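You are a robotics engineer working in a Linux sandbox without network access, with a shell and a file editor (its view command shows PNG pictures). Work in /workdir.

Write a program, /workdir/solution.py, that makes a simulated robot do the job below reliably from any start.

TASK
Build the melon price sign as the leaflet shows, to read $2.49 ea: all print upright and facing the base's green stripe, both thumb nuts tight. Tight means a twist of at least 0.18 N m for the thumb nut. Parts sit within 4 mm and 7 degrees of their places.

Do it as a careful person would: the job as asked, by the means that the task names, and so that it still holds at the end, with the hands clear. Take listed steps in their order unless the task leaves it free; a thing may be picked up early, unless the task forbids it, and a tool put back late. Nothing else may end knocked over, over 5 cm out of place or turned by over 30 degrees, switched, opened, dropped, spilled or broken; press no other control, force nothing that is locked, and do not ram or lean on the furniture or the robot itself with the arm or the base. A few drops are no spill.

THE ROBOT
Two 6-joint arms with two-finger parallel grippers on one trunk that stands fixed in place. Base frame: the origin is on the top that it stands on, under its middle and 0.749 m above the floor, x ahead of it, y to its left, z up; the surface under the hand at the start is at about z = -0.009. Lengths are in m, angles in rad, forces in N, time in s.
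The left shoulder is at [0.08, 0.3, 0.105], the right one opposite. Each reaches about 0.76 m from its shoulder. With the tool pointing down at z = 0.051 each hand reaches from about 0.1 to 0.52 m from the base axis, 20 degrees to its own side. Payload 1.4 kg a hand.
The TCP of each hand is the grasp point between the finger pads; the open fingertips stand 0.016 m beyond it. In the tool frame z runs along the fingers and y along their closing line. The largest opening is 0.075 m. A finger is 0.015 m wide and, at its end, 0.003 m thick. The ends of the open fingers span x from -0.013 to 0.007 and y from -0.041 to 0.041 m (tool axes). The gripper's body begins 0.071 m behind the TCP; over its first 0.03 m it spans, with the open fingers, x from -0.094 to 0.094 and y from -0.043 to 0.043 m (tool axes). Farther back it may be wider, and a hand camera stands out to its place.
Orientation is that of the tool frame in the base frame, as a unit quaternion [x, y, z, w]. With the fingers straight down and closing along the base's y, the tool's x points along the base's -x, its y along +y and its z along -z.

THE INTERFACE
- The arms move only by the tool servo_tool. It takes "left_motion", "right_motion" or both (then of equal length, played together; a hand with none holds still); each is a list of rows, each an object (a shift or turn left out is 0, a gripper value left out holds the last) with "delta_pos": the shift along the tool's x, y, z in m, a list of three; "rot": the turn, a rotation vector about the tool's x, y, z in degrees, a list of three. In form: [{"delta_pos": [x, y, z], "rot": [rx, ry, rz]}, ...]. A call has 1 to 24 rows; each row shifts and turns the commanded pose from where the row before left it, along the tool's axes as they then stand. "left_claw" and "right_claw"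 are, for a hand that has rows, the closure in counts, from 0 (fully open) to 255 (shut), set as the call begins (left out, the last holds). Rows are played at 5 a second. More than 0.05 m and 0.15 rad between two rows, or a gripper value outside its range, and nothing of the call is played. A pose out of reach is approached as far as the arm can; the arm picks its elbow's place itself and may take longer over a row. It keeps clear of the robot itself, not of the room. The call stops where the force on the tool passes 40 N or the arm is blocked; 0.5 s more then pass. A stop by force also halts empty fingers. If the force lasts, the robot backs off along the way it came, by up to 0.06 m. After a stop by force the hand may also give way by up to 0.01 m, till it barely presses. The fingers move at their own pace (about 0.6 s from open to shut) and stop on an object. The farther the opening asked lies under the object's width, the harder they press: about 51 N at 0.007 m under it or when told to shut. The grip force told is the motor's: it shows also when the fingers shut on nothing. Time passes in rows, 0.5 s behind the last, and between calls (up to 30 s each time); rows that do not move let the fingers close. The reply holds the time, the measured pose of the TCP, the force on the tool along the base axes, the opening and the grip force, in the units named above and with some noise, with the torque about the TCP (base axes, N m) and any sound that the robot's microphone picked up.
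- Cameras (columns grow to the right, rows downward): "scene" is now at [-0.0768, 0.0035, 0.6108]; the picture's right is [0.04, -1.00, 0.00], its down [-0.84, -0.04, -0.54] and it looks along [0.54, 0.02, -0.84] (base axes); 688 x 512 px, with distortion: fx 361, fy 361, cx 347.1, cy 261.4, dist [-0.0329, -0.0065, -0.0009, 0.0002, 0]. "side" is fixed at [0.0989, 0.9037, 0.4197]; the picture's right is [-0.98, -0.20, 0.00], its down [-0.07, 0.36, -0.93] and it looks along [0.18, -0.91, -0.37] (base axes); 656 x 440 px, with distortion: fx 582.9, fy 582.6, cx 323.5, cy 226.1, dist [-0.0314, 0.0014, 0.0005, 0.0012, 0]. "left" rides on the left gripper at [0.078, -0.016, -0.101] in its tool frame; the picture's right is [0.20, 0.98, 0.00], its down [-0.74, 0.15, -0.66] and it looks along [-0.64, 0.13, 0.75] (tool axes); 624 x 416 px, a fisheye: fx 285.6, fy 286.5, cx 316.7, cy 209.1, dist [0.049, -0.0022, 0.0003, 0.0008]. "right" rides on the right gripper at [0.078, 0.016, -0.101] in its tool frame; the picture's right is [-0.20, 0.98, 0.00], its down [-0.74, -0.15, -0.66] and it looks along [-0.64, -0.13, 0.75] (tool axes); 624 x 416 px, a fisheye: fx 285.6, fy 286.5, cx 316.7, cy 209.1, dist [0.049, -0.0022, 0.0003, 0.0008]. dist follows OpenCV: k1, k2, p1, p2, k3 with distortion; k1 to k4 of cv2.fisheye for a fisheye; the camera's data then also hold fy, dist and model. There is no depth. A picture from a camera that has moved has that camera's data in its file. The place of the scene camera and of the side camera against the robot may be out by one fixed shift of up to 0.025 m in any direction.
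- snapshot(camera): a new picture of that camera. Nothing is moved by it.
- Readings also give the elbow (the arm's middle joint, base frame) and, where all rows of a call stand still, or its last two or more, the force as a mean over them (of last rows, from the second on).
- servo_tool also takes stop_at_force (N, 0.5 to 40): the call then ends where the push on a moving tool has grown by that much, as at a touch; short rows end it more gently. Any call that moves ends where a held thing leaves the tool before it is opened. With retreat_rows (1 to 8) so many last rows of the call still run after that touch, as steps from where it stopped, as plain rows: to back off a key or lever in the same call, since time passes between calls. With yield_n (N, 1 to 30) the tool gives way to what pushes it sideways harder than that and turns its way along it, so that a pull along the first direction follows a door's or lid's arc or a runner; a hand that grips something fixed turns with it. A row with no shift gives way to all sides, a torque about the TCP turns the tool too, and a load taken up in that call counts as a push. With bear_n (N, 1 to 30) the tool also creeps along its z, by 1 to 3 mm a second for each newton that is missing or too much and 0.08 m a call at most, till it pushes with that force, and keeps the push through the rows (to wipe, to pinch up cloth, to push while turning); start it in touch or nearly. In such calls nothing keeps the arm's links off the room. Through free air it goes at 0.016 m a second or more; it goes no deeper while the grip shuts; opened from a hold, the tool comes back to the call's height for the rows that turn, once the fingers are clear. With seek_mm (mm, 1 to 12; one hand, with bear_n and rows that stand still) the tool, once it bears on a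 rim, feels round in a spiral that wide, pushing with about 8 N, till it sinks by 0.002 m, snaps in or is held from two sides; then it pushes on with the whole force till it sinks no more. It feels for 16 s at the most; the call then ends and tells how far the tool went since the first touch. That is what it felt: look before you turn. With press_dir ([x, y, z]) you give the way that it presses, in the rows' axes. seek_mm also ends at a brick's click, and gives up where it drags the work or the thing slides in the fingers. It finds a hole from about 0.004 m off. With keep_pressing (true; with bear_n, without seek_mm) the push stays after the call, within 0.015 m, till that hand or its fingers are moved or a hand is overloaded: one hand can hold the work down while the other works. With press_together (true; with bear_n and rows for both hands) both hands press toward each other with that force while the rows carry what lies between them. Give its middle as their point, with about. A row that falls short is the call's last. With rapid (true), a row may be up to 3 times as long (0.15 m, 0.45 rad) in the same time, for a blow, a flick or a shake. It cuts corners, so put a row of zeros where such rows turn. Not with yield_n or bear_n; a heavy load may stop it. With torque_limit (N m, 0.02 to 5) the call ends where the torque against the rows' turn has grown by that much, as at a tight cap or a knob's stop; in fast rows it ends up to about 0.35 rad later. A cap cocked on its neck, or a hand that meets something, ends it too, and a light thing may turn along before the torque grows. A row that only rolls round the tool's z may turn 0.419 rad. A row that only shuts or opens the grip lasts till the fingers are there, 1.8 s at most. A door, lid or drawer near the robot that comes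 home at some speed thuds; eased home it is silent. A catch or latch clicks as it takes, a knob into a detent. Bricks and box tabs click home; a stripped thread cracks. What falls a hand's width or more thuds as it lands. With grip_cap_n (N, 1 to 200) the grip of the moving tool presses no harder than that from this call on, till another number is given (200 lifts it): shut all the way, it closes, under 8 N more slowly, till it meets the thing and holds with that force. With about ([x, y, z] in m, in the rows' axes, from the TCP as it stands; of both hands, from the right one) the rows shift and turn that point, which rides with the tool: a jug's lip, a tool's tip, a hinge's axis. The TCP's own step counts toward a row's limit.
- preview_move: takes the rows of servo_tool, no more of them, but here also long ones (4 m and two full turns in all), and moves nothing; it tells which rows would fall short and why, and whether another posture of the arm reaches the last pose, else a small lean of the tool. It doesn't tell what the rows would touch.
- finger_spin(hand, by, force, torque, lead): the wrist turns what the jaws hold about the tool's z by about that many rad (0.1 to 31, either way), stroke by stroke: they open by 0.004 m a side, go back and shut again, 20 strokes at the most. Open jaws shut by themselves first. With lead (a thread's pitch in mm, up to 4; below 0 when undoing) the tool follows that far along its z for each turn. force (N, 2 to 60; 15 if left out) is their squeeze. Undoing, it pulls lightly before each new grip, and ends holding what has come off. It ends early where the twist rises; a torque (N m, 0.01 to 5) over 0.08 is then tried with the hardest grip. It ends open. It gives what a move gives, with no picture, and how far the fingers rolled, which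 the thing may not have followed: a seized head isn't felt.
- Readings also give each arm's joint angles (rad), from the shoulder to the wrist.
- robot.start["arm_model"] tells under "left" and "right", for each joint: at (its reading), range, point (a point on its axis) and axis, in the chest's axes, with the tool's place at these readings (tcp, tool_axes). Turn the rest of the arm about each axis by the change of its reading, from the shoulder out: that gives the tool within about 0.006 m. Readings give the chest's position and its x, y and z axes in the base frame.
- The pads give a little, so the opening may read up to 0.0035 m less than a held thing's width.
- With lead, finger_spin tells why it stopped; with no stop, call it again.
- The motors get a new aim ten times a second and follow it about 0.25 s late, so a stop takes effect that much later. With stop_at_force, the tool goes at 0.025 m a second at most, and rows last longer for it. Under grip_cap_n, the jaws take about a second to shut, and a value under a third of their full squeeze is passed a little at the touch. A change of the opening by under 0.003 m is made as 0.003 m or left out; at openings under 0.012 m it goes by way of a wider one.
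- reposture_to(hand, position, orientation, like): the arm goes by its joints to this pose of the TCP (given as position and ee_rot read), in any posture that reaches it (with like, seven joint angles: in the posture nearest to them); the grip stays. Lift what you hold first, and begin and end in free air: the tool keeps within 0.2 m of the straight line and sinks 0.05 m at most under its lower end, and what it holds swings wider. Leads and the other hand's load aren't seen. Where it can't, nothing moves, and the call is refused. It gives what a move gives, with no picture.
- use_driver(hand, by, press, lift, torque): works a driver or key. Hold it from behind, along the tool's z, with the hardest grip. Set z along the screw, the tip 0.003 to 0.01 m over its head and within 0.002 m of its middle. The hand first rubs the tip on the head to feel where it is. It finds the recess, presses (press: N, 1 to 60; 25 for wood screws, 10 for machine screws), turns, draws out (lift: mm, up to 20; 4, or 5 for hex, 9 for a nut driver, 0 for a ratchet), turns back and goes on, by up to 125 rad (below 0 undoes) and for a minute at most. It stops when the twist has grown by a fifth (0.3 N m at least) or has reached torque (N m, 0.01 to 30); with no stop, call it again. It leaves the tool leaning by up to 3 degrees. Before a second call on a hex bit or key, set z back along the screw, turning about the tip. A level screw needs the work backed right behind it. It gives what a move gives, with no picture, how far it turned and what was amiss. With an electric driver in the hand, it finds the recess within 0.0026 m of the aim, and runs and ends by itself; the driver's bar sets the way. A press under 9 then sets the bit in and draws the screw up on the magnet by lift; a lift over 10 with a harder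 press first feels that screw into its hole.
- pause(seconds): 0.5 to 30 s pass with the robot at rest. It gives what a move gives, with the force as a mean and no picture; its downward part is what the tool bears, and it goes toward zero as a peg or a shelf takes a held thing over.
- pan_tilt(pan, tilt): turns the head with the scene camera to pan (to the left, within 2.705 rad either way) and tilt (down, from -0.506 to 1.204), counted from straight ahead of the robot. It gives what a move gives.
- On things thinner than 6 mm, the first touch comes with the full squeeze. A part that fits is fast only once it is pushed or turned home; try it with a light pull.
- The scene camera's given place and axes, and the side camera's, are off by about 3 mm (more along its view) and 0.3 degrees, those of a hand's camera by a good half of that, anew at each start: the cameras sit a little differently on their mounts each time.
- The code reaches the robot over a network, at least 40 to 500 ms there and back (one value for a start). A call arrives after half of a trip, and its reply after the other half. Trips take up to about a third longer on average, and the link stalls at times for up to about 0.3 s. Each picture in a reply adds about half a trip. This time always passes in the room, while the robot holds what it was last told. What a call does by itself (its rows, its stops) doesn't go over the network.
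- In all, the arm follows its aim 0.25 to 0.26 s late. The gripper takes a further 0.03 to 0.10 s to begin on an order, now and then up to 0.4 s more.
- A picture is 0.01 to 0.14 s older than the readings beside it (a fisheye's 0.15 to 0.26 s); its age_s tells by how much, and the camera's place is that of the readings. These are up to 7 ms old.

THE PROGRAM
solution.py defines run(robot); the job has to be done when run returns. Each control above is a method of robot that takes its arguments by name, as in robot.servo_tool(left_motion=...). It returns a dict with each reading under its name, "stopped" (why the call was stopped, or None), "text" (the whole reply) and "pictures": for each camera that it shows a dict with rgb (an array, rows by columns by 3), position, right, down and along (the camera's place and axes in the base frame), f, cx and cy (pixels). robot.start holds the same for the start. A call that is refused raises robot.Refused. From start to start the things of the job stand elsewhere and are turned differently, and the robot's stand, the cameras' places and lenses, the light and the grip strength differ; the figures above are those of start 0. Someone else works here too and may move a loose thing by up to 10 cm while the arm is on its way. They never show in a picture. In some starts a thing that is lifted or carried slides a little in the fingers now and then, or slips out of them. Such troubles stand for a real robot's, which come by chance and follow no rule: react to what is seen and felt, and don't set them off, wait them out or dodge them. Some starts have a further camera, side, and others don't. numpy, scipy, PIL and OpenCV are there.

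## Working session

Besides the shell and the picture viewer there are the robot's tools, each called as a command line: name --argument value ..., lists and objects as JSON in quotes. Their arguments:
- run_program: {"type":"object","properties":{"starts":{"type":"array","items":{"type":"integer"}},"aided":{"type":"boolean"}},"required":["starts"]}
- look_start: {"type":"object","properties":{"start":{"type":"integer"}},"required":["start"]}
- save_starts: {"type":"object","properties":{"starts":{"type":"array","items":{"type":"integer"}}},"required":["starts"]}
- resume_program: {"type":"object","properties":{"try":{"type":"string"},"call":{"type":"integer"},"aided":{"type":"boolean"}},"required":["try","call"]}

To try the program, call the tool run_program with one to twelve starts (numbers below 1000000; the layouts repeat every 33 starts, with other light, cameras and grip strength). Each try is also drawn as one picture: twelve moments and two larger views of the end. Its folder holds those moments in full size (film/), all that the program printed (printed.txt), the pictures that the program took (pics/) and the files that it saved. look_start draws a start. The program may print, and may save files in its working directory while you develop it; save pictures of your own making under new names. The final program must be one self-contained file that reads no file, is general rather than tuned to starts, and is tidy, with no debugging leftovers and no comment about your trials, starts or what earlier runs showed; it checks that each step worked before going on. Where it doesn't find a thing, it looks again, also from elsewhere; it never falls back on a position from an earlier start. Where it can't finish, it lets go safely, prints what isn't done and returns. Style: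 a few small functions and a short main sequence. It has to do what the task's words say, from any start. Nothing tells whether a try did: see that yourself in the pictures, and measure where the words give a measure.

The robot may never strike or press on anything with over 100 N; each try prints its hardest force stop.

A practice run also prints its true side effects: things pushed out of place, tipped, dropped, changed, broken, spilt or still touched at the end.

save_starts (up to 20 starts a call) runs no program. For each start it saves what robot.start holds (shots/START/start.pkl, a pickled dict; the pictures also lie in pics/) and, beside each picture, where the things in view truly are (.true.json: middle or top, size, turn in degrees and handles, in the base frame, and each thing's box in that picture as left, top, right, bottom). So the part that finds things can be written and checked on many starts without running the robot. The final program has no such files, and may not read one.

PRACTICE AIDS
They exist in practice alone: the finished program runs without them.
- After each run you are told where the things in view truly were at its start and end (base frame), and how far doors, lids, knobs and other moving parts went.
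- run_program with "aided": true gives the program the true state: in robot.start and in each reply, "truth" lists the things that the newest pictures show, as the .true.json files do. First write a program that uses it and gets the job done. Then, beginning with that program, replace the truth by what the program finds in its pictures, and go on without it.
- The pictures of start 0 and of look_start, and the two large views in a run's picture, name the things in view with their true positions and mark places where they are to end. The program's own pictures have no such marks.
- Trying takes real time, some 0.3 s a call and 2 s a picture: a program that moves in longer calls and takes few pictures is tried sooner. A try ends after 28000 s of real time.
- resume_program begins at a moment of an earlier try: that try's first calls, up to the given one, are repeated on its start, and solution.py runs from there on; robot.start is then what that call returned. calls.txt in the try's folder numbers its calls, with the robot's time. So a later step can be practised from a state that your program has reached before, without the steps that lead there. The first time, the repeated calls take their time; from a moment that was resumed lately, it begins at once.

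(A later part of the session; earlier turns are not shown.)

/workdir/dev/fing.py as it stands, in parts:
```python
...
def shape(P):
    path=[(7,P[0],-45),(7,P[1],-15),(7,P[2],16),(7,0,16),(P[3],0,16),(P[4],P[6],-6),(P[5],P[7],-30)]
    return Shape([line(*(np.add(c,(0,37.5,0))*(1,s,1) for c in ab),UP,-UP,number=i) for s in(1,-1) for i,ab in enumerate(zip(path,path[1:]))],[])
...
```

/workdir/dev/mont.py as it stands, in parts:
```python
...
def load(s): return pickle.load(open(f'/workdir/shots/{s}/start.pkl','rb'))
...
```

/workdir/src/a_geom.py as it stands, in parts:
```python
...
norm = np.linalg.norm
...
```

run_program --starts '[170,171,172,173,174,175,176,177,178,181,182,213]'

```text
start 170: the program ran to its end; ended at 2483 s after 2024 calls; force stops 0; side effects: none; picture: runs/034_start170/film.png
truly, at the start (base frame, m): sign base middle [0.137, 0.021, 0.005], turned -93.0 degrees; nine tile middle [0.199, 0.401, 0.033], turned -100.0 degrees; dollar tile middle [0.19, 0.348, 0.033], turned -100.0 degrees; two tile middle [0.172, 0.241, 0.033], turned -100.0 degrees; each tile middle [0.259, 0.336, 0.065], turned -100.0 degrees; four tile middle [0.25, 0.283, 0.065], turned -100.0 degrees; grooved post middle [0.381, 0.257, 0.081], turned -87.0 degrees; grooved post middle [0.384, 0.197, 0.081], turned -87.0 degrees; origin strip middle [0.272, -0.203, 0.01], turned -72.0 degrees; name panel middle [0.319, -0.188, 0.021], turned -72.0 degrees; cross bar middle [0.407, -0.244, -0.001], turned -88.0 degrees; melon topper middle [0.391, 0.046, 0.03], turned -87.0 degrees; star topper middle [0.388, 0.128, 0.042], turned -87.0 degrees; thumb nut middle [0.289, 0.082, 0.001], turned -76.0 degrees; thumb nut middle [0.285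, -0.383, 0.001], turned 121.0 degrees; three tile middle [0.241, 0.23, 0.065], turned -100.0 degrees
truly, at the end (base frame, m): sign base middle [0.137, 0.021, 0.005], turned -93.0 degrees; nine tile middle [0.134, -0.019, 0.039], turned -93.0 degrees; dollar tile middle [0.142, 0.103, 0.039], turned -93.0 degrees; two tile middle [0.14, 0.062, 0.039], turned -93.0 degrees; each tile middle [0.132, -0.06, 0.039], turned -93.0 degrees; four tile middle [0.137, 0.021, 0.039], turned -93.0 degrees; grooved post middle [0.13, -0.094, 0.081], turned 85.0 degrees; grooved post middle [0.144, 0.137, 0.081], turned -95.0 degrees; origin strip middle [0.137, 0.021, 0.083], turned -94.0 degrees; name panel middle [0.137, 0.021, 0.116], turned -93.0 degrees; cross bar middle [0.138, 0.022, 0.146], turned -94.0 degrees; melon topper middle [0.141, 0.067, 0.165], turned -94.0 degrees; star topper middle [0.136, -0.023, 0.176], turned -94.0 degrees; thumb nut middle [0.13, -0.097, 0.159], turned -131.0 degrees; thumb nut middle [0.144, 0.14, 0.159], turned -156.0 degrees; five tile middle [0.268, 0.389, 0.065], turned -100.0 degrees
name panel: the name panel does not go in
The sign is built.

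start 171: the program ran to its end; ended at 3427 s after 2154 calls; force stops 0; side effects: none; picture: runs/034_start171/film.png
truly, at the start (base frame, m): sign base middle [0.257, -0.052, 0.008], turned 93.0 degrees; nine tile middle [0.162, 0.329, 0.036], turned -88.0 degrees; dollar tile middle [0.163, 0.276, 0.036], turned -88.0 degrees; two tile middle [0.166, 0.168, 0.036], turned -88.0 degrees; each tile middle [0.233, 0.277, 0.068], turned -88.0 degrees; four tile middle [0.235, 0.223, 0.068], turned -88.0 degrees; grooved post middle [0.418, 0.285, 0.084], turned -96.0 degrees; grooved post middle [0.412, 0.226, 0.084], turned -96.0 degrees; origin strip middle [0.166, -0.395, 0.013], turned -88.0 degrees; name panel middle [0.216, -0.394, 0.023], turned -88.0 degrees; cross bar middle [0.341, -0.417, 0.002], turned 86.0 degrees; melon topper middle [0.397, 0.074, 0.033], turned -96.0 degrees; star topper middle [0.405, 0.156, 0.044], turned -96.0 degrees; thumb nut middle [0.427, -0.116, 0.003], turned 128.0 degrees; thumb nut middle [0.114, -0.147, 0.003], turned -100.0 degrees; post holder middle [0.408, 0.184, 0.008], turned -96.0 degrees
truly, at the end (base frame, m): sign base middle [0.257, -0.052, 0.008], turned 93.0 degrees; nine tile middle [0.254, -0.011, 0.042], turned 93.0 degrees; dollar tile middle [0.261, -0.133, 0.042], turned 93.0 degrees; two tile middle [0.259, -0.093, 0.042], turned 93.0 degrees; each tile middle [0.252, 0.03, 0.042], turned 93.0 degrees; four tile middle [0.257, -0.052, 0.042], turned 94.0 degrees; grooved post middle [0.263, -0.167, 0.084], turned 93.0 degrees; grooved post middle [0.25, 0.063, 0.084], turned -88.0 degrees; origin strip middle [0.257, -0.052, 0.086], turned 93.0 degrees; name panel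 middle [0.256, -0.052, 0.118], turned 93.0 degrees; cross bar middle [0.256, -0.052, 0.149], turned -86.0 degrees; melon topper middle [0.257, -0.097, 0.168], turned 94.0 degrees; star topper middle [0.253, -0.008, 0.179], turned 94.0 degrees; thumb nut middle [0.25, 0.066, 0.162], turned -131.0 degrees; thumb nut middle [0.263, -0.17, 0.162], turned -94.0 degrees; five tile middle [0.232, 0.331, 0.068], turned -88.0 degrees
The sign is built.

start 172: the program ran to its end; ended at 2630 s after 1916 calls; force stops 0; side effects: none; picture: runs/034_start172/film.png
truly, at the start (base frame, m): sign base middle [0.348, 0.0, 0.003], turned -178.0 degrees; nine tile middle [0.259, 0.346, 0.031], turned -70.0 degrees; dollar tile middle [0.278, 0.295, 0.031], turned -70.0 degrees; two tile middle [0.315, 0.193, 0.031], turned -70.0 degrees; each tile middle [0.343, 0.319, 0.063], turned -70.0 degrees; four tile middle [0.362, 0.268, 0.063], turned -70.0 degrees; grooved post middle [0.508, 0.362, 0.079], turned -105.0 degrees; grooved post middle [0.493, 0.304, 0.079], turned -105.0 degrees; origin strip middle [0.367, -0.218, 0.0], turned 74.0 degrees; name panel middle [0.281, -0.278, 0.019], turned -97.0 degrees; cross bar middle [0.441, -0.317, -0.003], turned 95.0 degrees; melon topper middle [0.455, 0.157, 0.028], turned -105.0 degrees; star topper middle [0.475, 0.236, 0.04], turned -105.0 degrees; thumb nut middle [0.361, 0.111, -0.001], turned -156.0 degrees; thumb nut middle [0.115, -0.173, -0.001], turned -136.0 degrees; three tile middle [0.38, 0.217, 0.063], turned -70.0 degrees
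truly, at the end (base frame, m): sign base middle [0.348, 0.0, 0.003], turned -178.0 degrees; nine tile middle [0.307, -0.001, 0.037], turned -178.0 degrees; dollar tile middle [0.43, 0.003, 0.037], turned -178.0 degrees; two tile middle [0.389, 0.001, 0.037], turned -178.0 degrees; each tile middle [0.266, -0.003, 0.037], turned -178.0 degrees; four tile middle [0.348, 0.0, 0.037], turned -178.0 degrees; grooved post middle [0.464, 0.004, 0.079], turned -178.0 degrees; grooved post middle [0.231, -0.004, 0.079], turned 2.0 degrees; origin strip middle [0.347, 0.0, 0.081], turned -178.0 degrees; name panel middle [0.347, 0.0, 0.114], turned -178.0 degrees; cross bar middle [0.348, 0.001, 0.144], turned -178.0 degrees; melon topper middle [0.393, 0.002, 0.163], turned -178.0 degrees; star topper middle [0.303, 0.002, 0.175], turned -178.0 degrees; thumb nut middle [0.228, -0.004, 0.158], turned -125.0 degrees; thumb nut middle [0.467, 0.004, 0.158], turned -39.0 degrees; five tile middle [0.325, 0.37, 0.063], turned -70.0 degrees
origin strip: the left arm is at the end of its reach
The sign is built.

start 173: the program ran to its end; ended at 2726 s after 2072 calls; force stops 0; side effects: none; picture: runs/034_start173/film.png
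truly, at the start (base frame, m): sign base middle [0.257, -0.149, 0.011], turned -87.0 degrees; nine tile middle [0.222, 0.219, 0.039], turned -91.0 degrees; dollar tile middle [0.221, 0.165, 0.039], turned -91.0 degrees; two tile middle [0.219, 0.057, 0.039], turned -91.0 degrees; each tile middle [0.291, 0.164, 0.071], turned -91.0 degrees; four tile middle [0.29, 0.11, 0.071], turned -91.0 degrees; grooved post middle [0.384, 0.15, 0.087], turned -89.0 degrees; grooved post middle [0.385, 0.09, 0.087], turned -89.0 degrees; origin strip middle [0.23, -0.484, 0.016], turned -127.0 degrees; name panel middle [0.27, -0.514, 0.026], turned -127.0 degrees; cross bar middle [0.406, -0.38, 0.005], turned -87.0 degrees; melon topper middle [0.388, -0.062, 0.036], turned -89.0 degrees; star topper middle [0.386, 0.02, 0.047], turned -89.0 degrees; thumb nut middle [0.375, -0.147, 0.006], turned 75.0 degrees; thumb nut middle [0.118, -0.124, 0.006], turned -83.0 degrees; five tile middle [0.292, 0.218, 0.071], turned -91.0 degrees
truly, at the end (base frame, m): sign base middle [0.257, -0.149, 0.011], turned -87.0 degrees; nine tile middle [0.259, -0.19, 0.045], turned -88.0 degrees; dollar tile middle [0.253, -0.067, 0.045], turned -87.0 degrees; two tile middle [0.255, -0.108, 0.045], turned -87.0 degrees; each tile middle [0.261, -0.23, 0.045], turned -88.0 degrees; four tile middle [0.257, -0.149, 0.045], turned -87.0 degrees; grooved post middle [0.263, -0.265, 0.087], turned 92.0 degrees; grooved post middle [0.252, -0.033, 0.087], turned -88.0 degrees; origin strip middle [0.257, -0.148, 0.089], turned -87.0 degrees; name panel middle [0.257, -0.148, 0.121], turned -87.0 degrees; cross bar middle [0.256, -0.147, 0.152], turned 93.0 degrees; melon topper middle [0.253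, -0.103, 0.171], turned -87.0 degrees; star topper middle [0.259, -0.193, 0.182], turned -87.0 degrees; thumb nut middle [0.263, -0.268, 0.165], turned -33.0 degrees; thumb nut middle [0.251, -0.03, 0.165], turned -69.0 degrees; five tile middle [0.292, 0.218, 0.071], turned -91.0 degrees
post 1: the post 1 drags on its seat
The sign is built.

start 174: the program ran to its end; ended at 2455 s after 1839 calls; force stops 0; side effects: none; picture: runs/034_start174/film.png
truly, at the start (base frame, m): sign base middle [0.206, -0.204, 0.004], turned -87.0 degrees; nine tile middle [0.17, 0.151, 0.032], turned -66.0 degrees; dollar tile middle [0.192, 0.102, 0.032], turned -66.0 degrees; two tile middle [0.235, 0.003, 0.032], turned -66.0 degrees; each tile middle [0.256, 0.13, 0.064], turned -66.0 degrees; four tile middle [0.278, 0.081, 0.064], turned -66.0 degrees; grooved post middle [0.41, 0.073, 0.08], turned -86.0 degrees; grooved post middle [0.414, 0.013, 0.08], turned -86.0 degrees; origin strip middle [0.075, -0.568, 0.001], turned -79.0 degrees; name panel middle [0.301, -0.529, 0.02], turned -89.0 degrees; cross bar middle [0.522, -0.565, -0.002], turned 21.0 degrees; melon topper middle [0.424, -0.138, 0.029], turned -86.0 degrees; star topper middle [0.419, -0.057, 0.041], turned -86.0 degrees; thumb nut middle [0.399, -0.357, 0.0], turned 2.0 degrees; thumb nut middle [0.328, -0.219, 0.0], turned 86.0 degrees; five tile middle [0.234, 0.18, 0.064], turned -66.0 degrees
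truly, at the end (base frame, m): sign base middle [0.206, -0.204, 0.004], turned -87.0 degrees; nine tile middle [0.208, -0.245, 0.038], turned -88.0 degrees; dollar tile middle [0.202, -0.123, 0.038], turned -87.0 degrees; two tile middle [0.204, -0.163, 0.038], turned -87.0 degrees; each tile middle [0.21, -0.286, 0.038], turned -88.0 degrees; four tile middle [0.206, -0.204, 0.038], turned -87.0 degrees; grooved post middle [0.2, -0.089, 0.08], turned -88.0 degrees; grooved post middle [0.212, -0.32, 0.08], turned 92.0 degrees; origin strip middle [0.206, -0.204, 0.082], turned -87.0 degrees; name panel middle [0.206, -0.204, 0.115], turned -87.0 degrees; cross bar middle [0.206, -0.204, 0.145], turned 94.0 degrees; melon topper middle [0.204, -0.159, 0.164], turned -87.0 degrees; star topper middle [0.209, -0.249, 0.176], turned -87.0 degrees; thumb nut middle [0.2, -0.086, 0.159], turned 48.0 degrees; thumb nut middle [0.212, -0.322, 0.159], turned 1.0 degrees; five tile middle [0.234, 0.18, 0.064], turned -66.0 degrees
name panel: no grasp for the name panel
name panel: no grasp for the name panel
The sign is built.

start 175: the program ran to its end; ended at 3795 s after 2275 calls; force stops 0; side effects: none; picture: runs/034_start175/film.png
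truly, at the start (base frame, m): sign base middle [0.253, -0.091, 0.004], turned 67.0 degrees; nine tile middle [0.21, 0.271, 0.032], turned -76.0 degrees; dollar tile middle [0.223, 0.219, 0.032], turned -76.0 degrees; two tile middle [0.249, 0.114, 0.032], turned -76.0 degrees; each tile middle [0.291, 0.235, 0.064], turned -76.0 degrees; four tile middle [0.304, 0.183, 0.064], turned -76.0 degrees; grooved post middle [0.422, 0.218, 0.08], turned -88.0 degrees; grooved post middle [0.424, 0.158, 0.08], turned -88.0 degrees; origin strip middle [0.22, -0.258, 0.001], turned -1.0 degrees; name panel middle [0.298, -0.392, 0.02], turned -74.0 degrees; cross bar middle [0.422, -0.246, -0.002], turned -79.0 degrees; melon topper middle [0.43, 0.006, 0.029], turned -88.0 degrees; star topper middle [0.427, 0.088, 0.041], turned -88.0 degrees; thumb nut middle [0.565, -0.269, 0.0], turned -105.0 degrees; thumb nut middle [0.442, -0.068, 0.0], turned -59.0 degrees; five tile middle [0.278, 0.288, 0.064], turned -76.0 degrees
truly, at the end (base frame, m): sign base middle [0.253, -0.091, 0.004], turned 67.0 degrees; nine tile middle [0.269, -0.053, 0.038], turned 67.0 degrees; dollar tile middle [0.22, -0.166, 0.038], turned 66.0 degrees; two tile middle [0.236, -0.128, 0.038], turned 67.0 degrees; each tile middle [0.285, -0.016, 0.038], turned 67.0 degrees; four tile middle [0.253, -0.09, 0.038], turned 67.0 degrees; grooved post middle [0.207, -0.197, 0.08], turned 67.0 degrees; grooved post middle [0.298, 0.016, 0.08], turned -114.0 degrees; origin strip middle [0.253, -0.091, 0.082], turned 67.0 degrees; name panel middle [0.253, -0.091, 0.115], turned 67.0 degrees; cross bar middle [0.252, -0.091, 0.145], turned -112.0 degrees; melon topper middle [0.235, -0.133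, 0.164], turned 67.0 degrees; star topper middle [0.269, -0.05, 0.176], turned 67.0 degrees; thumb nut middle [0.206, -0.2, 0.159], turned -90.0 degrees; thumb nut middle [0.299, 0.018, 0.159], turned -108.0 degrees; five tile middle [0.278, 0.288, 0.064], turned -76.0 degrees
nut 1: the nut 1 drags on its seat
The sign is built.

start 176: the program ran to its end; ended at 2991 s after 2208 calls; force stops 0; side effects: none; picture: runs/034_start176/film.png
truly, at the start (base frame, m): sign base middle [0.303, -0.214, 0.011], turned 8.0 degrees; nine tile middle [0.236, 0.186, 0.039], turned -129.0 degrees; dollar tile middle [0.201, 0.145, 0.039], turned -129.0 degrees; two tile middle [0.133, 0.061, 0.039], turned -129.0 degrees; each tile middle [0.256, 0.1, 0.071], turned -129.0 degrees; four tile middle [0.221, 0.059, 0.071], turned -129.0 degrees; grooved post middle [0.487, 0.108, 0.087], turned -92.0 degrees; grooved post middle [0.486, 0.048, 0.087], turned -92.0 degrees; origin strip middle [0.174, -0.415, 0.008], turned -94.0 degrees; name panel middle [0.337, -0.424, 0.026], turned -54.0 degrees; cross bar middle [0.5, -0.586, 0.005], turned 107.0 degrees; melon topper middle [0.481, -0.104, 0.036], turned -92.0 degrees; star topper middle [0.484, -0.022, 0.047], turned -92.0 degrees; thumb nut middle [0.088, -0.472, 0.006], turned 95.0 degrees; thumb nut middle [0.466, -0.322, 0.006], turned 162.0 degrees; five tile middle [0.29, 0.142, 0.071], turned -129.0 degrees
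truly, at the end (base frame, m): sign base middle [0.303, -0.214, 0.011], turned 8.0 degrees; nine tile middle [0.344, -0.208, 0.045], turned 8.0 degrees; dollar tile middle [0.222, -0.226, 0.045], turned 8.0 degrees; two tile middle [0.263, -0.22, 0.045], turned 8.0 degrees; each tile middle [0.384, -0.203, 0.045], turned 8.0 degrees; four tile middle [0.303, -0.214, 0.045], turned 8.0 degrees; grooved post middle [0.418, -0.198, 0.087], turned -173.0 degrees; grooved post middle [0.189, -0.231, 0.087], turned 8.0 degrees; origin strip middle [0.303, -0.214, 0.089], turned 8.0 degrees; name panel middle [0.303, -0.215, 0.121], turned 8.0 degrees; cross bar middle [0.302, -0.214, 0.152], turned -171.0 degrees; melon topper middle [0.258, -0.221, 0.171], turned 9.0 degrees; star topper middle [0.347, -0.207, 0.182], turned 9.0 degrees; thumb nut middle [0.421, -0.197, 0.165], turned -130.0 degrees; thumb nut middle [0.186, -0.232, 0.165], turned 90.0 degrees; five tile middle [0.29, 0.142, 0.071], turned -129.0 degrees
The sign is built.

start 177: the program ran to its end; ended at 3856 s after 2777 calls; force stops 0; side effects: none; picture: runs/034_start177/film.png
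truly, at the start (base frame, m): sign base middle [0.291, -0.228, 0.005], turned 97.0 degrees; nine tile middle [0.134, 0.13, 0.033], turned -81.0 degrees; dollar tile middle [0.143, 0.077, 0.033], turned -81.0 degrees; two tile middle [0.161, -0.029, 0.033], turned -81.0 degrees; each tile middle [0.212, 0.089, 0.065], turned -81.0 degrees; four tile middle [0.221, 0.035, 0.065], turned -81.0 degrees; grooved post middle [0.351, 0.207, 0.081], turned -77.0 degrees; grooved post middle [0.364, 0.148, 0.081], turned -77.0 degrees; origin strip middle [0.156, -0.477, 0.002], turned -127.0 degrees; name panel middle [0.336, -0.538, 0.02], turned -91.0 degrees; cross bar middle [0.421, -0.517, -0.001], turned 83.0 degrees; melon topper middle [0.398, 0.0, 0.03], turned -77.0 degrees; star topper middle [0.38, 0.08, 0.041], turned -77.0 degrees; thumb nut middle [0.166, -0.319, 0.0], turned 46.0 degrees; thumb nut middle [0.161, -0.25, 0.0], turned 97.0 degrees; leaflet middle [0.625, -0.283, 0.125], turned -100.0 degrees
truly, at the end (base frame, m): sign base middle [0.349, -0.272, 0.005], turned 97.0 degrees; nine tile middle [0.344, -0.232, 0.039], turned 98.0 degrees; dollar tile middle [0.36, -0.353, 0.039], turned 97.0 degrees; two tile middle [0.355, -0.313, 0.039], turned 97.0 degrees; each tile middle [0.339, -0.191, 0.039], turned 97.0 degrees; four tile middle [0.349, -0.272, 0.039], turned 97.0 degrees; grooved post middle [0.334, -0.157, 0.081], turned -84.0 degrees; grooved post middle [0.364, -0.387, 0.081], turned 97.0 degrees; origin strip middle [0.349, -0.272, 0.083], turned 97.0 degrees; name panel middle [0.349, -0.273, 0.115], turned 97.0 degrees; cross bar middle [0.348, -0.273, 0.146], turned -83.0 degrees; melon topper middle [0.354, -0.317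, 0.165], turned 97.0 degrees; star topper middle [0.342, -0.228, 0.176], turned 97.0 degrees; thumb nut middle [0.365, -0.39, 0.159], turned -62.0 degrees; thumb nut middle [0.334, -0.154, 0.159], turned 146.0 degrees; five tile middle [0.203, 0.142, 0.065], turned -81.0 degrees
tile $: the base is not where it was
name panel: the right arm is at the end of its reach
cross bar: the cross bar sticks
cross bar: the cross bar sticks
cross bar: the cross bar has shifted in the hand
The sign is built.

start 178: the program ran to its end; ended at 3773 s after 2491 calls; force stops 0; side effects: none; picture: runs/034_start178/film.png
truly, at the start (base frame, m): sign base middle [0.415, -0.235, 0.009], turned -143.0 degrees; nine tile middle [0.111, -0.041, 0.037], turned -45.0 degrees; dollar tile middle [0.149, -0.079, 0.037], turned -45.0 degrees; two tile middle [0.225, -0.156, 0.037], turned -45.0 degrees; each tile middle [0.199, -0.03, 0.069], turned -45.0 degrees; four tile middle [0.237, -0.068, 0.069], turned -45.0 degrees; grooved post middle [0.175, 0.168, 0.085], turned -39.0 degrees; grooved post middle [0.221, 0.13, 0.085], turned -39.0 degrees; origin strip middle [0.351, -0.51, 0.006], turned -29.0 degrees; name panel middle [0.528, -0.408, 0.024], turned -65.0 degrees; cross bar middle [0.61, -0.389, 0.003], turned -53.0 degrees; melon topper middle [0.34, 0.035, 0.034], turned -39.0 degrees; star topper middle [0.276, 0.086, 0.045], turned -39.0 degrees; thumb nut middle [0.71, -0.317, 0.004], turned 8.0 degrees; thumb nut middle [0.289, -0.21, 0.004], turned 20.0 degrees; panel holder middle [0.505, -0.419, 0.004], turned -65.0 degrees
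truly, at the end (base frame, m): sign base middle [0.415, -0.235, 0.009], turned -143.0 degrees; nine tile middle [0.382, -0.259, 0.043], turned -142.0 degrees; dollar tile middle [0.48, -0.185, 0.043], turned -143.0 degrees; two tile middle [0.448, -0.21, 0.043], turned -143.0 degrees; each tile middle [0.35, -0.284, 0.043], turned -143.0 degrees; four tile middle [0.415, -0.235, 0.043], turned -143.0 degrees; grooved post middle [0.507, -0.165, 0.085], turned -144.0 degrees; grooved post middle [0.322, -0.305, 0.085], turned 36.0 degrees; origin strip middle [0.415, -0.234, 0.087], turned -143.0 degrees; name panel middle [0.415, -0.235, 0.119], turned -143.0 degrees; cross bar middle [0.416, -0.234, 0.149], turned 37.0 degrees; melon topper middle [0.452, -0.207, 0.168], turned -143.0 degrees; star topper middle [0.38, -0.261, 0.18], turned -143.0 degrees; thumb nut middle [0.32, -0.306, 0.163], turned 24.0 degrees; thumb nut middle [0.51, -0.163, 0.163], turned -31.0 degrees; three tile middle [0.275, -0.107, 0.069], turned -45.0 degrees
tile 4: stopped in row 13 (right hand): the held thing left the tool; the commanded pose is now the measured one
nut 2: the nut 2 is not between the fingers
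The sign is built.

start 181: the program ran to its end; ended at 2477 s after 1986 calls; force stops 0; side effects: none; picture: runs/034_start181/film.png
truly, at the start (base frame, m): sign base middle [0.279, -0.222, 0.006], turned -87.0 degrees; nine tile middle [0.092, 0.137, 0.034], turned -69.0 degrees; dollar tile middle [0.11, 0.086, 0.034], turned -69.0 degrees; two tile middle [0.148, -0.015, 0.034], turned -69.0 degrees; each tile middle [0.176, 0.111, 0.066], turned -69.0 degrees; four tile middle [0.195, 0.06, 0.066], turned -69.0 degrees; grooved post middle [0.381, 0.171, 0.082], turned -82.0 degrees; grooved post middle [0.39, 0.112, 0.082], turned -82.0 degrees; origin strip middle [0.219, -0.525, 0.011], turned -113.0 degrees; name panel middle [0.265, -0.544, 0.022], turned -113.0 degrees; cross bar middle [0.433, -0.637, 0.0], turned -98.0 degrees; melon topper middle [0.412, -0.038, 0.031], turned -82.0 degrees; star topper middle [0.4, 0.043, 0.043], turned -82.0 degrees; thumb nut middle [0.19, -0.362, 0.002], turned -127.0 degrees; thumb nut middle [0.154, -0.217, 0.002], turned 132.0 degrees; leaflet middle [0.605, -0.284, 0.127], turned -92.0 degrees
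truly, at the end (base frame, m): sign base middle [0.279, -0.222, 0.006], turned -87.0 degrees; nine tile middle [0.281, -0.263, 0.04], turned -88.0 degrees; dollar tile middle [0.275, -0.14, 0.04], turned -87.0 degrees; two tile middle [0.275, -0.181, 0.04], turned -87.0 degrees; each tile middle [0.283, -0.304, 0.04], turned -88.0 degrees; four tile middle [0.279, -0.222, 0.04], turned -88.0 degrees; grooved post middle [0.273, -0.106, 0.082], turned -88.0 degrees; grooved post middle [0.284, -0.338, 0.082], turned 92.0 degrees; origin strip middle [0.279, -0.221, 0.084], turned -87.0 degrees; name panel middle [0.279, -0.221, 0.117], turned -87.0 degrees; cross bar middle [0.279, -0.221, 0.147], turned 93.0 degrees; melon topper middle [0.277, -0.176, 0.166], turned -87.0 degrees; star topper middle [0.281, -0.265, 0.178], turned -86.0 degrees; thumb nut middle [0.273, -0.103, 0.161], turned -148.0 degrees; thumb nut middle [0.284, -0.341, 0.161], turned 144.0 degrees; five tile middle [0.157, 0.161, 0.066], turned -69.0 degrees
name panel: no grasp for the name panel
The sign is built.

start 182: the program ran to its end; ended at 3184 s after 2176 calls; force stops 0; side effects: none; picture: runs/034_start182/film.png
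truly, at the start (base frame, m): sign base middle [0.252, -0.051, 0.012], turned 85.0 degrees; nine tile middle [0.235, 0.316, 0.04], turned -95.0 degrees; dollar tile middle [0.23, 0.262, 0.04], turned -95.0 degrees; two tile middle [0.22, 0.154, 0.04], turned -95.0 degrees; each tile middle [0.299, 0.255, 0.072], turned -95.0 degrees; four tile middle [0.294, 0.201, 0.072], turned -95.0 degrees; grooved post middle [0.463, 0.272, 0.088], turned -98.0 degrees; grooved post middle [0.454, 0.213, 0.088], turned -98.0 degrees; origin strip middle [0.281, -0.249, 0.009], turned 171.0 degrees; name panel middle [0.239, -0.422, 0.027], turned -120.0 degrees; cross bar middle [0.509, -0.421, 0.006], turned -171.0 degrees; melon topper middle [0.431, 0.062, 0.037], turned -98.0 degrees; star topper middle [0.444, 0.144, 0.048], turned -98.0 degrees; thumb nut middle [0.373, -0.086, 0.007], turned 53.0 degrees; thumb nut middle [0.336, -0.321, 0.007], turned -52.0 degrees; five tile middle [0.305, 0.309, 0.072], turned -95.0 degrees
truly, at the end (base frame, m): sign base middle [0.252, -0.051, 0.012], turned 85.0 degrees; nine tile middle [0.255, -0.01, 0.046], turned 85.0 degrees; dollar tile middle [0.245, -0.133, 0.046], turned 85.0 degrees; two tile middle [0.249, -0.092, 0.046], turned 85.0 degrees; each tile middle [0.259, 0.031, 0.046], turned 85.0 degrees; four tile middle [0.252, -0.051, 0.046], turned 85.0 degrees; grooved post middle [0.262, 0.064, 0.088], turned -95.0 degrees; grooved post middle [0.242, -0.166, 0.088], turned 85.0 degrees; origin strip middle [0.252, -0.051, 0.09], turned 85.0 degrees; name panel middle [0.252, -0.051, 0.122], turned 85.0 degrees; cross bar middle [0.251, -0.051, 0.153], turned -95.0 degrees; melon topper middle [0.247, -0.096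, 0.172], turned 85.0 degrees; star topper middle [0.254, -0.007, 0.183], turned 85.0 degrees; thumb nut middle [0.242, -0.169, 0.166], turned -33.0 degrees; thumb nut middle [0.262, 0.067, 0.166], turned -41.0 degrees; five tile middle [0.305, 0.309, 0.072], turned -95.0 degrees
cross bar: the cross bar has shifted in the hand
The sign is built.

start 213: the program ran to its end; ended at 3865 s after 2559 calls; force stops 0; side effects: none; picture: runs/034_start213/film.png
truly, at the start (base frame, m): sign base middle [0.293, 0.004, 0.008], turned -79.0 degrees; nine tile middle [0.202, 0.407, 0.036], turned -95.0 degrees; dollar tile middle [0.197, 0.353, 0.036], turned -95.0 degrees; two tile middle [0.188, 0.246, 0.036], turned -95.0 degrees; each tile middle [0.267, 0.347, 0.068], turned -95.0 degrees; four tile middle [0.262, 0.294, 0.068], turned -95.0 degrees; grooved post middle [0.353, 0.387, 0.084], turned -82.0 degrees; grooved post middle [0.362, 0.327, 0.084], turned -82.0 degrees; origin strip middle [0.614, -0.246, 0.005], turned 82.0 degrees; name panel middle [0.369, -0.296, 0.024], turned -74.0 degrees; cross bar middle [0.155, -0.115, 0.002], turned -88.0 degrees; melon topper middle [0.384, 0.177, 0.033], turned -82.0 degrees; star topper middle [0.372, 0.258, 0.045], turned -82.0 degrees; thumb nut middle [0.236, 0.172, 0.004], turned -156.0 degrees; thumb nut middle [0.116, 0.117, 0.004], turned 86.0 degrees; panel holder middle [0.345, -0.303, 0.003], turned -74.0 degrees
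truly, at the end (base frame, m): sign base middle [0.293, 0.004, 0.008], turned -79.0 degrees; nine tile middle [0.301, -0.036, 0.042], turned -78.0 degrees; dollar tile middle [0.277, 0.084, 0.042], turned -78.0 degrees; two tile middle [0.285, 0.044, 0.042], turned -79.0 degrees; each tile middle [0.309, -0.077, 0.042], turned -79.0 degrees; four tile middle [0.293, 0.004, 0.042], turned -79.0 degrees; grooved post middle [0.315, -0.11, 0.084], turned 100.0 degrees; grooved post middle [0.27, 0.118, 0.084], turned -79.0 degrees; origin strip middle [0.293, 0.003, 0.086], turned -79.0 degrees; name panel middle [0.293, 0.004, 0.119], turned -79.0 degrees; cross bar middle [0.294, 0.005, 0.149], turned -79.0 degrees; melon topper middle [0.285, 0.049, 0.168], turned -78.0 degrees; star topper middle [0.302, -0.039, 0.18], turned -79.0 degrees; thumb nut middle [0.316, -0.113, 0.163], turned -129.0 degrees; thumb nut middle [0.269, 0.12, 0.163], turned 40.0 degrees; five tile middle [0.272, 0.401, 0.068], turned -95.0 degrees
origin strip: the right arm is at the end of its reach
cross bar: the cross bar is not where it was
cross bar: the cross bar is not where it was
cross bar: the cross bar drags on its seat
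nut 2: the nut 2 is not between the fingers
nut 2: the nut 2 is not between the fingers
The sign is built.
```

```bash
cd /workdir; cp solution.py /workdir/dev/final034.py; rm -rf /tmp/src034; cp -r src /tmp/src034; ls runs/034_start177 runs/034_start177/film; cat runs/034_start177/printed.txt; tail -5 runs/034_start177/calls.txt
```

```text
runs/034_start177:
calls.txt
film
film.png
pics
printed.txt
solution.py

runs/034_start177/film:
00_0s.png
01_59s.png
02_213s.png
03_337s.png
04_549s.png
05_1034s.png
06_1273s.png
07_1737s.png
08_2140s.png
09_2634s.png
10_3599s.png
11_3856s.png
tile $: the base is not where it was
name panel: the right arm is at the end of its reach
cross bar: the cross bar sticks
cross bar: the cross bar sticks
cross bar: the cross bar has shifted in the hand
The sign is built.
2773 3849.9 s snapshot
2774 3853.4 s servo_tool
2775 3854.5 s pause
2776 3854.6 s snapshot
2777 3856.3 s servo_tool
```

View /workdir/runs/034_start177/film.png

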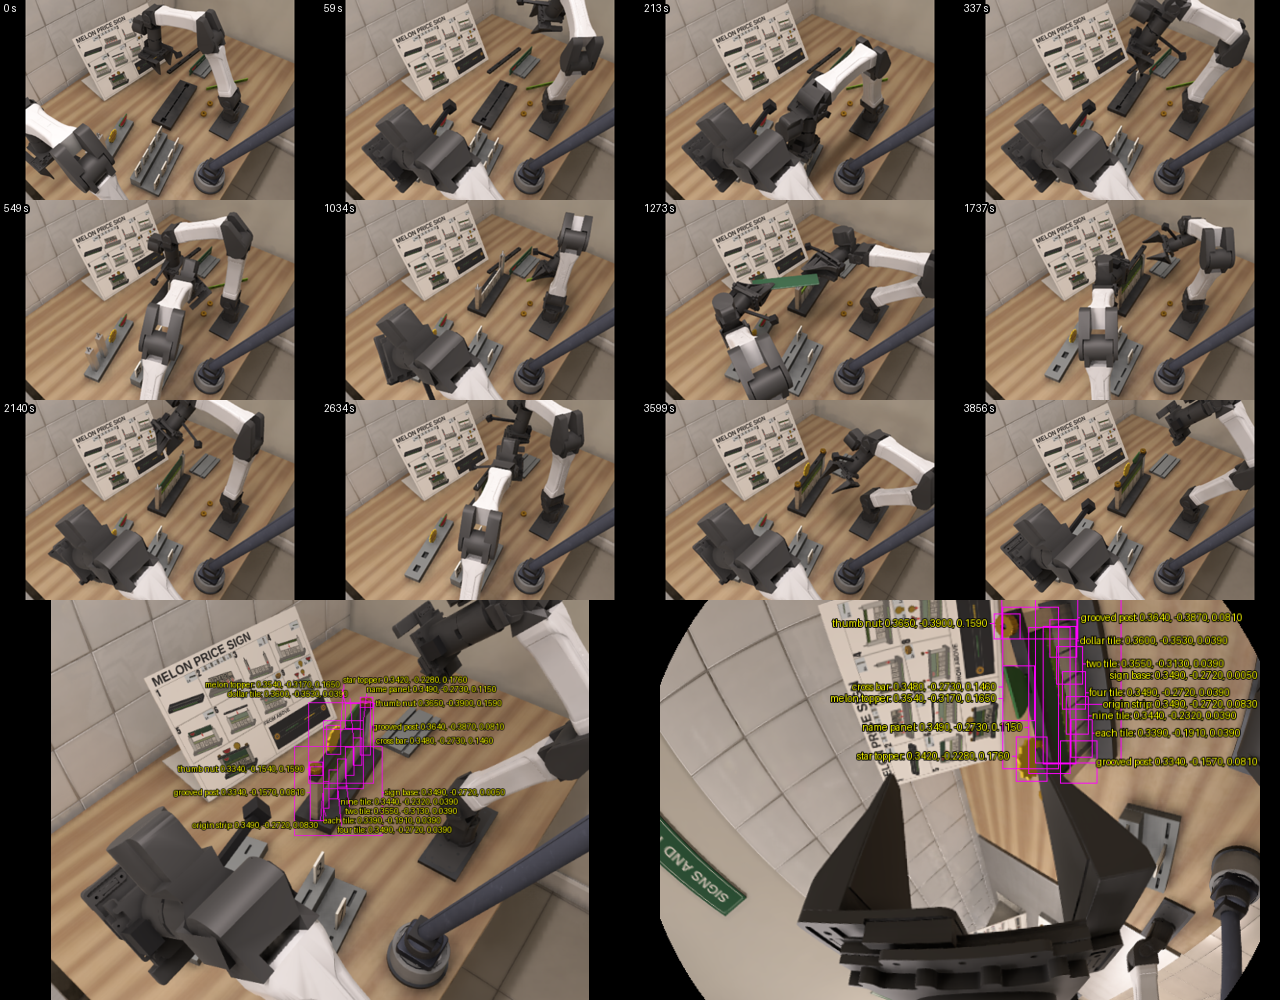

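```bash
mkdir -p /workdir/dev && cd /workdir/dev && cat > judge.py <<'E'
import numpy as np,sys
# order: base 9 $ 2 ea 4 post post strip panel bar melon star nut nut ; each x y z yaw (mm, deg)
N='9 $ 2. ea 4 post post strip panel bar melon star nut nut'.split()
P={'9':(41,34),'$':(-82,34),'2.':(-41,34),'ea':(82,34),'4':(0,34),'post':(116,76),'strip':(0,78),'panel':(0,110.5),'bar':(0,141),'melon':(-45,160),'star':(45,171.3),'nut':(119,154.3)}
for l in open(sys.argv[1]):
    n,r=l.split(':');v=np.array([list(map(float,s.split())) for s in r.split(';')]);b=v[0];c,s=np.cos(np.radians(b[3])),np.sin(np.radians(b[3]));E=[];A=[];sg={}
    for k,p in zip(N,v[1:]):
        d=p[:3]-b[:3];x,y=c*d[0]+s*d[1],-s*d[0]+c*d[1];X,Z=P[k];a=p[3]-b[3]
        if k in('post','nut'): X*=np.sign(x);sg[k]=sg.get(k,0)+np.sign(x)
        if k=='post' and x>0:a+=180
        a=0 if k=='nut' else (a+90)%180-90 if k=='bar' else (a+180)%360-180
        E.append(np.linalg.norm([x-X,y,d[2]-Z]));A.append(abs(a))
    print(n,'worst %.1f mm (%s), %d deg'%(max(E),N[np.argmax(E)],max(A)),sg)
E
cat > /tmp/e034.txt <<'E'
170: 137 21 5 -93;134 -19 39 -93;142 103 39 -93;140 62 39 -93;132 -60 39 -93;137 21 39 -93;130 -94 81 85;144 137 81 -95;137 21 83 -94;137 21 116 -93;138 22 146 -94;141 67 165 -94;136 -23 176 -94;130 -97 159 0;144 140 159 0
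171: 257 -52 8 93;254 -11 42 93;261 -133 42 93;259 -93 42 93;252 30 42 93;257 -52 42 94;263 -167 84 93;250 63 84 -88;257 -52 86 93;256 -52 118 93;256 -52 149 -86;257 -97 168 94;253 -8 179 94;250 66 162 0;263 -170 162 0
172: 348 0 3 -178;307 -1 37 -178;430 3 37 -178;389 1 37 -178;266 -3 37 -178;348 0 37 -178;464 4 79 -178;231 -4 79 2;347 0 81 -178;347 0 114 -178;348 1 144 -178;393 2 163 -178;303 2 175 -178;228 -4 158 0;467 4 158 0
173: 257 -149 11 -87;259 -190 45 -88;253 -67 45 -87;255 -108 45 -87;261 -230 45 -88;257 -149 45 -87;263 -265 87 92;252 -33 87 -88;257 -148 89 -87;257 -148 121 -87;256 -147 152 93;253 -103 171 -87;259 -193 182 -87;263 -268 165 0;251 -30 165 0
174: 206 -204 4 -87;208 -245 38 -88;202 -123 38 -87;204 -163 38 -87;210 -286 38 -88;206 -204 38 -87;200 -89 80 -88;212 -320 80 92;206 -204 82 -87;206 -204 115 -87;206 -204 145 94;204 -159 164 -87;209 -249 176 -87;200 -86 159 0;212 -322 159 0
175: 253 -91 4 67;269 -53 38 67;220 -166 38 66;236 -128 38 67;285 -16 38 67;253 -90 38 67;207 -197 80 67;298 16 80 -114;253 -91 82 67;253 -91 115 67;252 -91 145 -112;235 -133 164 67;269 -50 176 67;206 -200 159 0;299 18 159 0
176: 303 -214 11 8;344 -208 45 8;222 -226 45 8;263 -220 45 8;384 -203 45 8;303 -214 45 8;418 -198 87 -173;189 -231 87 8;303 -214 89 8;303 -215 121 8;302 -214 152 -171;258 -221 171 9;347 -207 182 9;421 -197 165 0;186 -232 165 0
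177: 349 -272 5 97;344 -232 39 98;360 -353 39 97;355 -313 39 97;339 -191 39 97;349 -272 39 97;334 -157 81 -84;364 -387 81 97;349 -272 83 97;349 -273 115 97;348 -273 146 -83;354 -317 165 97;342 -228 176 97;365 -390 159 0;334 -154 159 0
178: 415 -235 9 -143;382 -259 43 -142;480 -185 43 -143;448 -210 43 -143;350 -284 43 -143;415 -235 43 -143;507 -165 85 -144;322 -305 85 36;415 -234 87 -143;415 -235 119 -143;416 -234 149 37;452 -207 168 -143;380 -261 180 -143;320 -306 163 0;510 -163 163 0
181: 279 -222 6 -87;281 -263 40 -88;275 -140 40 -87;275 -181 40 -87;283 -304 40 -88;279 -222 40 -88;273 -106 82 -88;284 -338 82 92;279 -221 84 -87;279 -221 117 -87;279 -221 147 93;277 -176 166 -87;281 -265 178 -86;273 -103 161 0;284 -341 161 0
182: 252 -51 12 85;255 -10 46 85;245 -133 46 85;249 -92 46 85;259 31 46 85;252 -51 46 85;262 64 88 -95;242 -166 88 85;252 -51 90 85;252 -51 122 85;251 -51 153 -95;247 -96 172 85;254 -7 183 85;242 -169 166 0;262 67 166 0
213: 293 4 8 -79;301 -36 42 -78;277 84 42 -78;285 44 42 -79;309 -77 42 -79;293 4 42 -79;315 -110 84 100;270 118 84 -79;293 3 86 -79;293 4 119 -79;294 5 149 -79;285 49 168 -78;302 -39 180 -79;316 -113 163 0;269 120 163 0
E
python judge.py /tmp/e034.txt
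python - <<'E'
import cv2,glob,numpy as np
ims=[]
for d in sorted(glob.glob('/workdir/runs/034_*')):
    f=sorted(glob.glob(d+'/film/*.png'))[-1];im=cv2.imread(f);im=cv2.resize(im,(480,int(480*im.shape[0]/im.shape[1])),interpolation=cv2.INTER_AREA);cv2.putText(im,d[-3:],(5,20),0,.7,(0,255,255),2);ims.append(im)
cv2.imwrite('/workdir/view/ends.png',np.vstack([np.hstack(ims[i:i+4]) for i in range(0,12,4)]))
E
```

```text
170 worst 2.0 mm (melon), 2 deg {'post': np.float64(0.0), 'nut': np.float64(0.0)}
171 worst 2.4 mm (melon), 1 deg {'post': np.float64(0.0), 'nut': np.float64(0.0)}
172 worst 3.6 mm (star), 0 deg {'post': np.float64(0.0), 'nut': np.float64(0.0)}
173 worst 2.2 mm (bar), 1 deg {'post': np.float64(0.0), 'nut': np.float64(0.0)}
174 worst 1.1 mm (nut), 1 deg {'post': np.float64(0.0), 'nut': np.float64(0.0)}
175 worst 1.8 mm (star), 1 deg {'post': np.float64(0.0), 'nut': np.float64(0.0)}
176 worst 1.7 mm (nut), 1 deg {'post': np.float64(0.0), 'nut': np.float64(0.0)}
177 worst 1.7 mm (star), 1 deg {'post': np.float64(0.0), 'nut': np.float64(0.0)}
178 worst 1.7 mm (bar), 1 deg {'post': np.float64(0.0), 'nut': np.float64(0.0)}
181 worst 2.1 mm (star), 1 deg {'post': np.float64(0.0), 'nut': np.float64(0.0)}
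182 worst 2.1 mm (star), 0 deg {'post': np.float64(0.0), 'nut': np.float64(0.0)}
213 worst 1.7 mm (nut), 1 deg {'post': np.float64(0.0), 'nut': np.float64(0.0)}
```

View /workdir/view/ends.png

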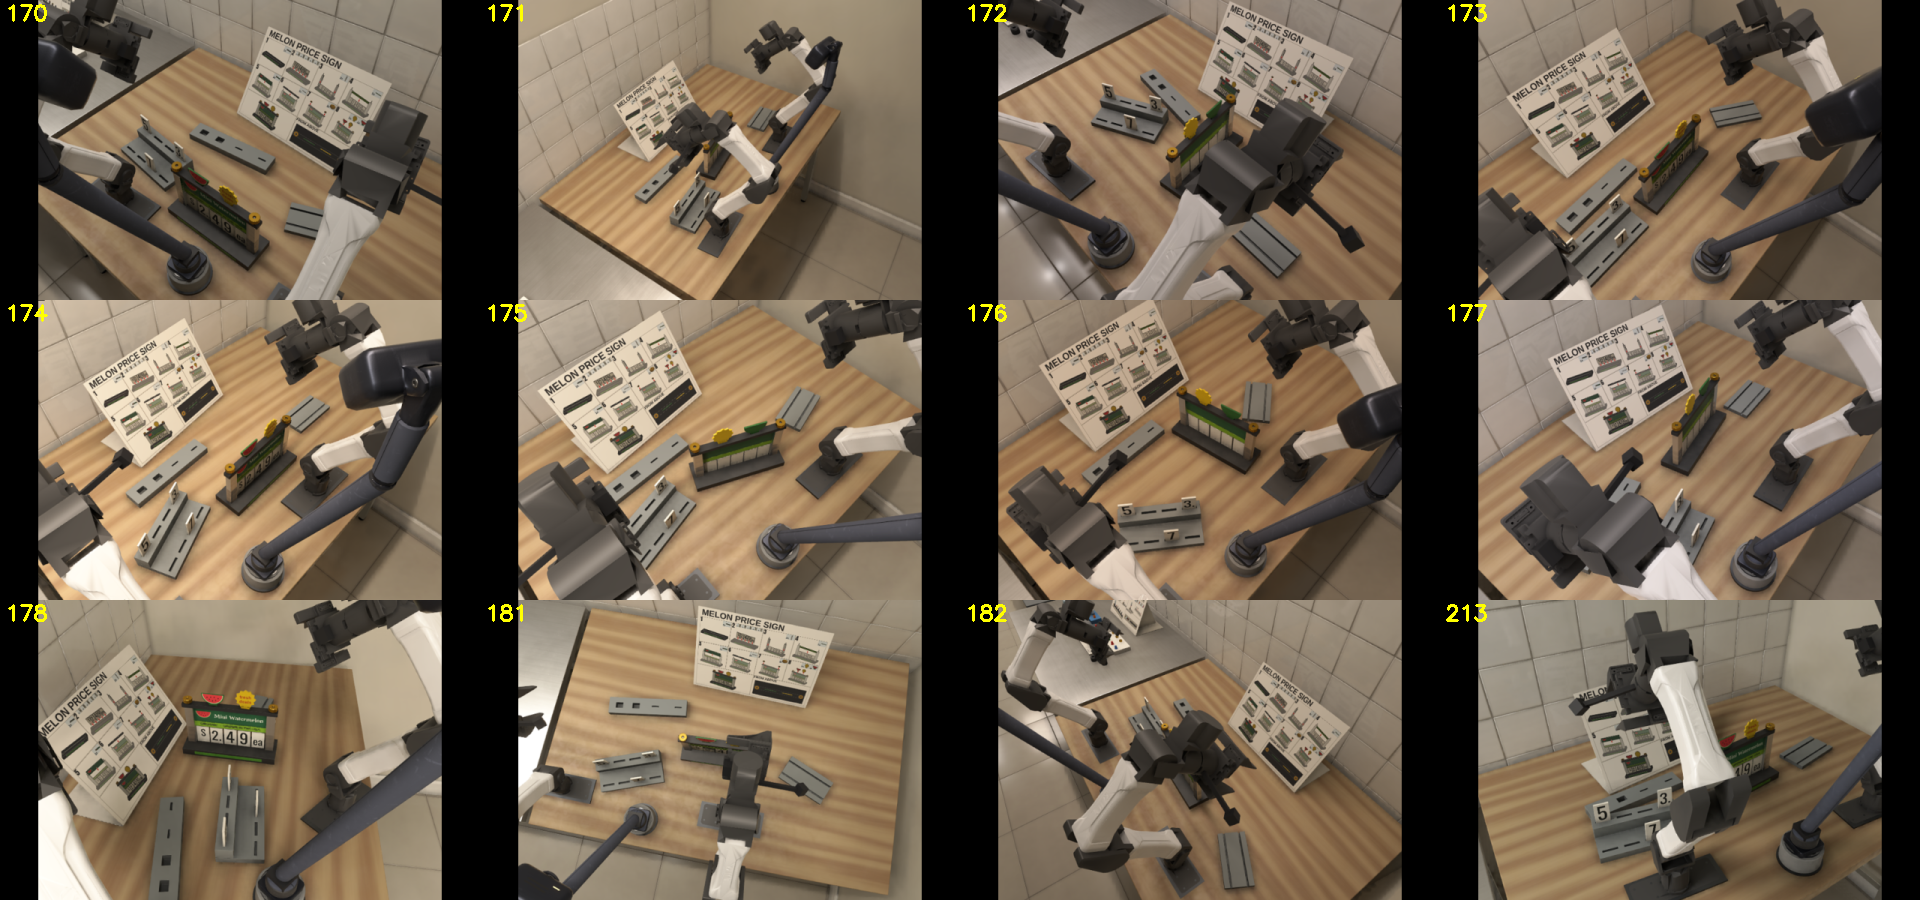

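```bash
cd /workdir/runs/034_start172; ls pics | tail -50 | tr '\n' ' '; python - <<'E'
import cv2,glob,numpy as np,json
fs=sorted(glob.glob('pics/*.png'))[-24:]
ims=[]
for f in fs:
    j=json.load(open(f[:-4]+'.json'));im=cv2.imread(f)
    R=np.array([j[k] for k in('right','down','along')]);p=R@(np.array([.303,.0,.16])-j['position']);r=np.hypot(*p[:2]);a=np.arctan2(r,p[2]);u=p[:2]/r*j['f']*a*(1+.049*a*a)+[j['cx'],j['cy']]
    c=cv2.getRectSubPix(im,(160,160),tuple(map(float,u)));c=cv2.resize(c,(300,300),interpolation=cv2.INTER_CUBIC);cv2.putText(c,f[5:-4],(3,15),0,.5,(0,255,255),1);ims.append(c)
cv2.imwrite('/workdir/view/g.png',np.vstack([np.hstack(ims[i:i+6]) for i in range(0,24,6)]))
E
```

```text
909_right.json 909_right.png 912_right.json 912_right.png 915_right.json 915_right.png 918_right.json 918_right.png 921_right.json 921_right.png 927_right.json 927_right.png 933_right.json 933_right.png 938_right.json 938_right.png 942_right.json 942_right.png 951_right.json 951_right.png 954_right.json 954_right.png 958_right.json 958_right.png 960_left.json 960_left.png 968_right.json 968_right.png 970_left.json 970_left.png 974_right.json 974_right.png 976_left.json 976_left.png 979_right.json 979_right.png 981_left.json 981_left.png 984_right.json 984_right.png 986_left.json 986_left.png 989_right.json 989_right.png 991_left.json 991_left.png 994_right.json 994_right.png 996_left.json 996_left.png 
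```

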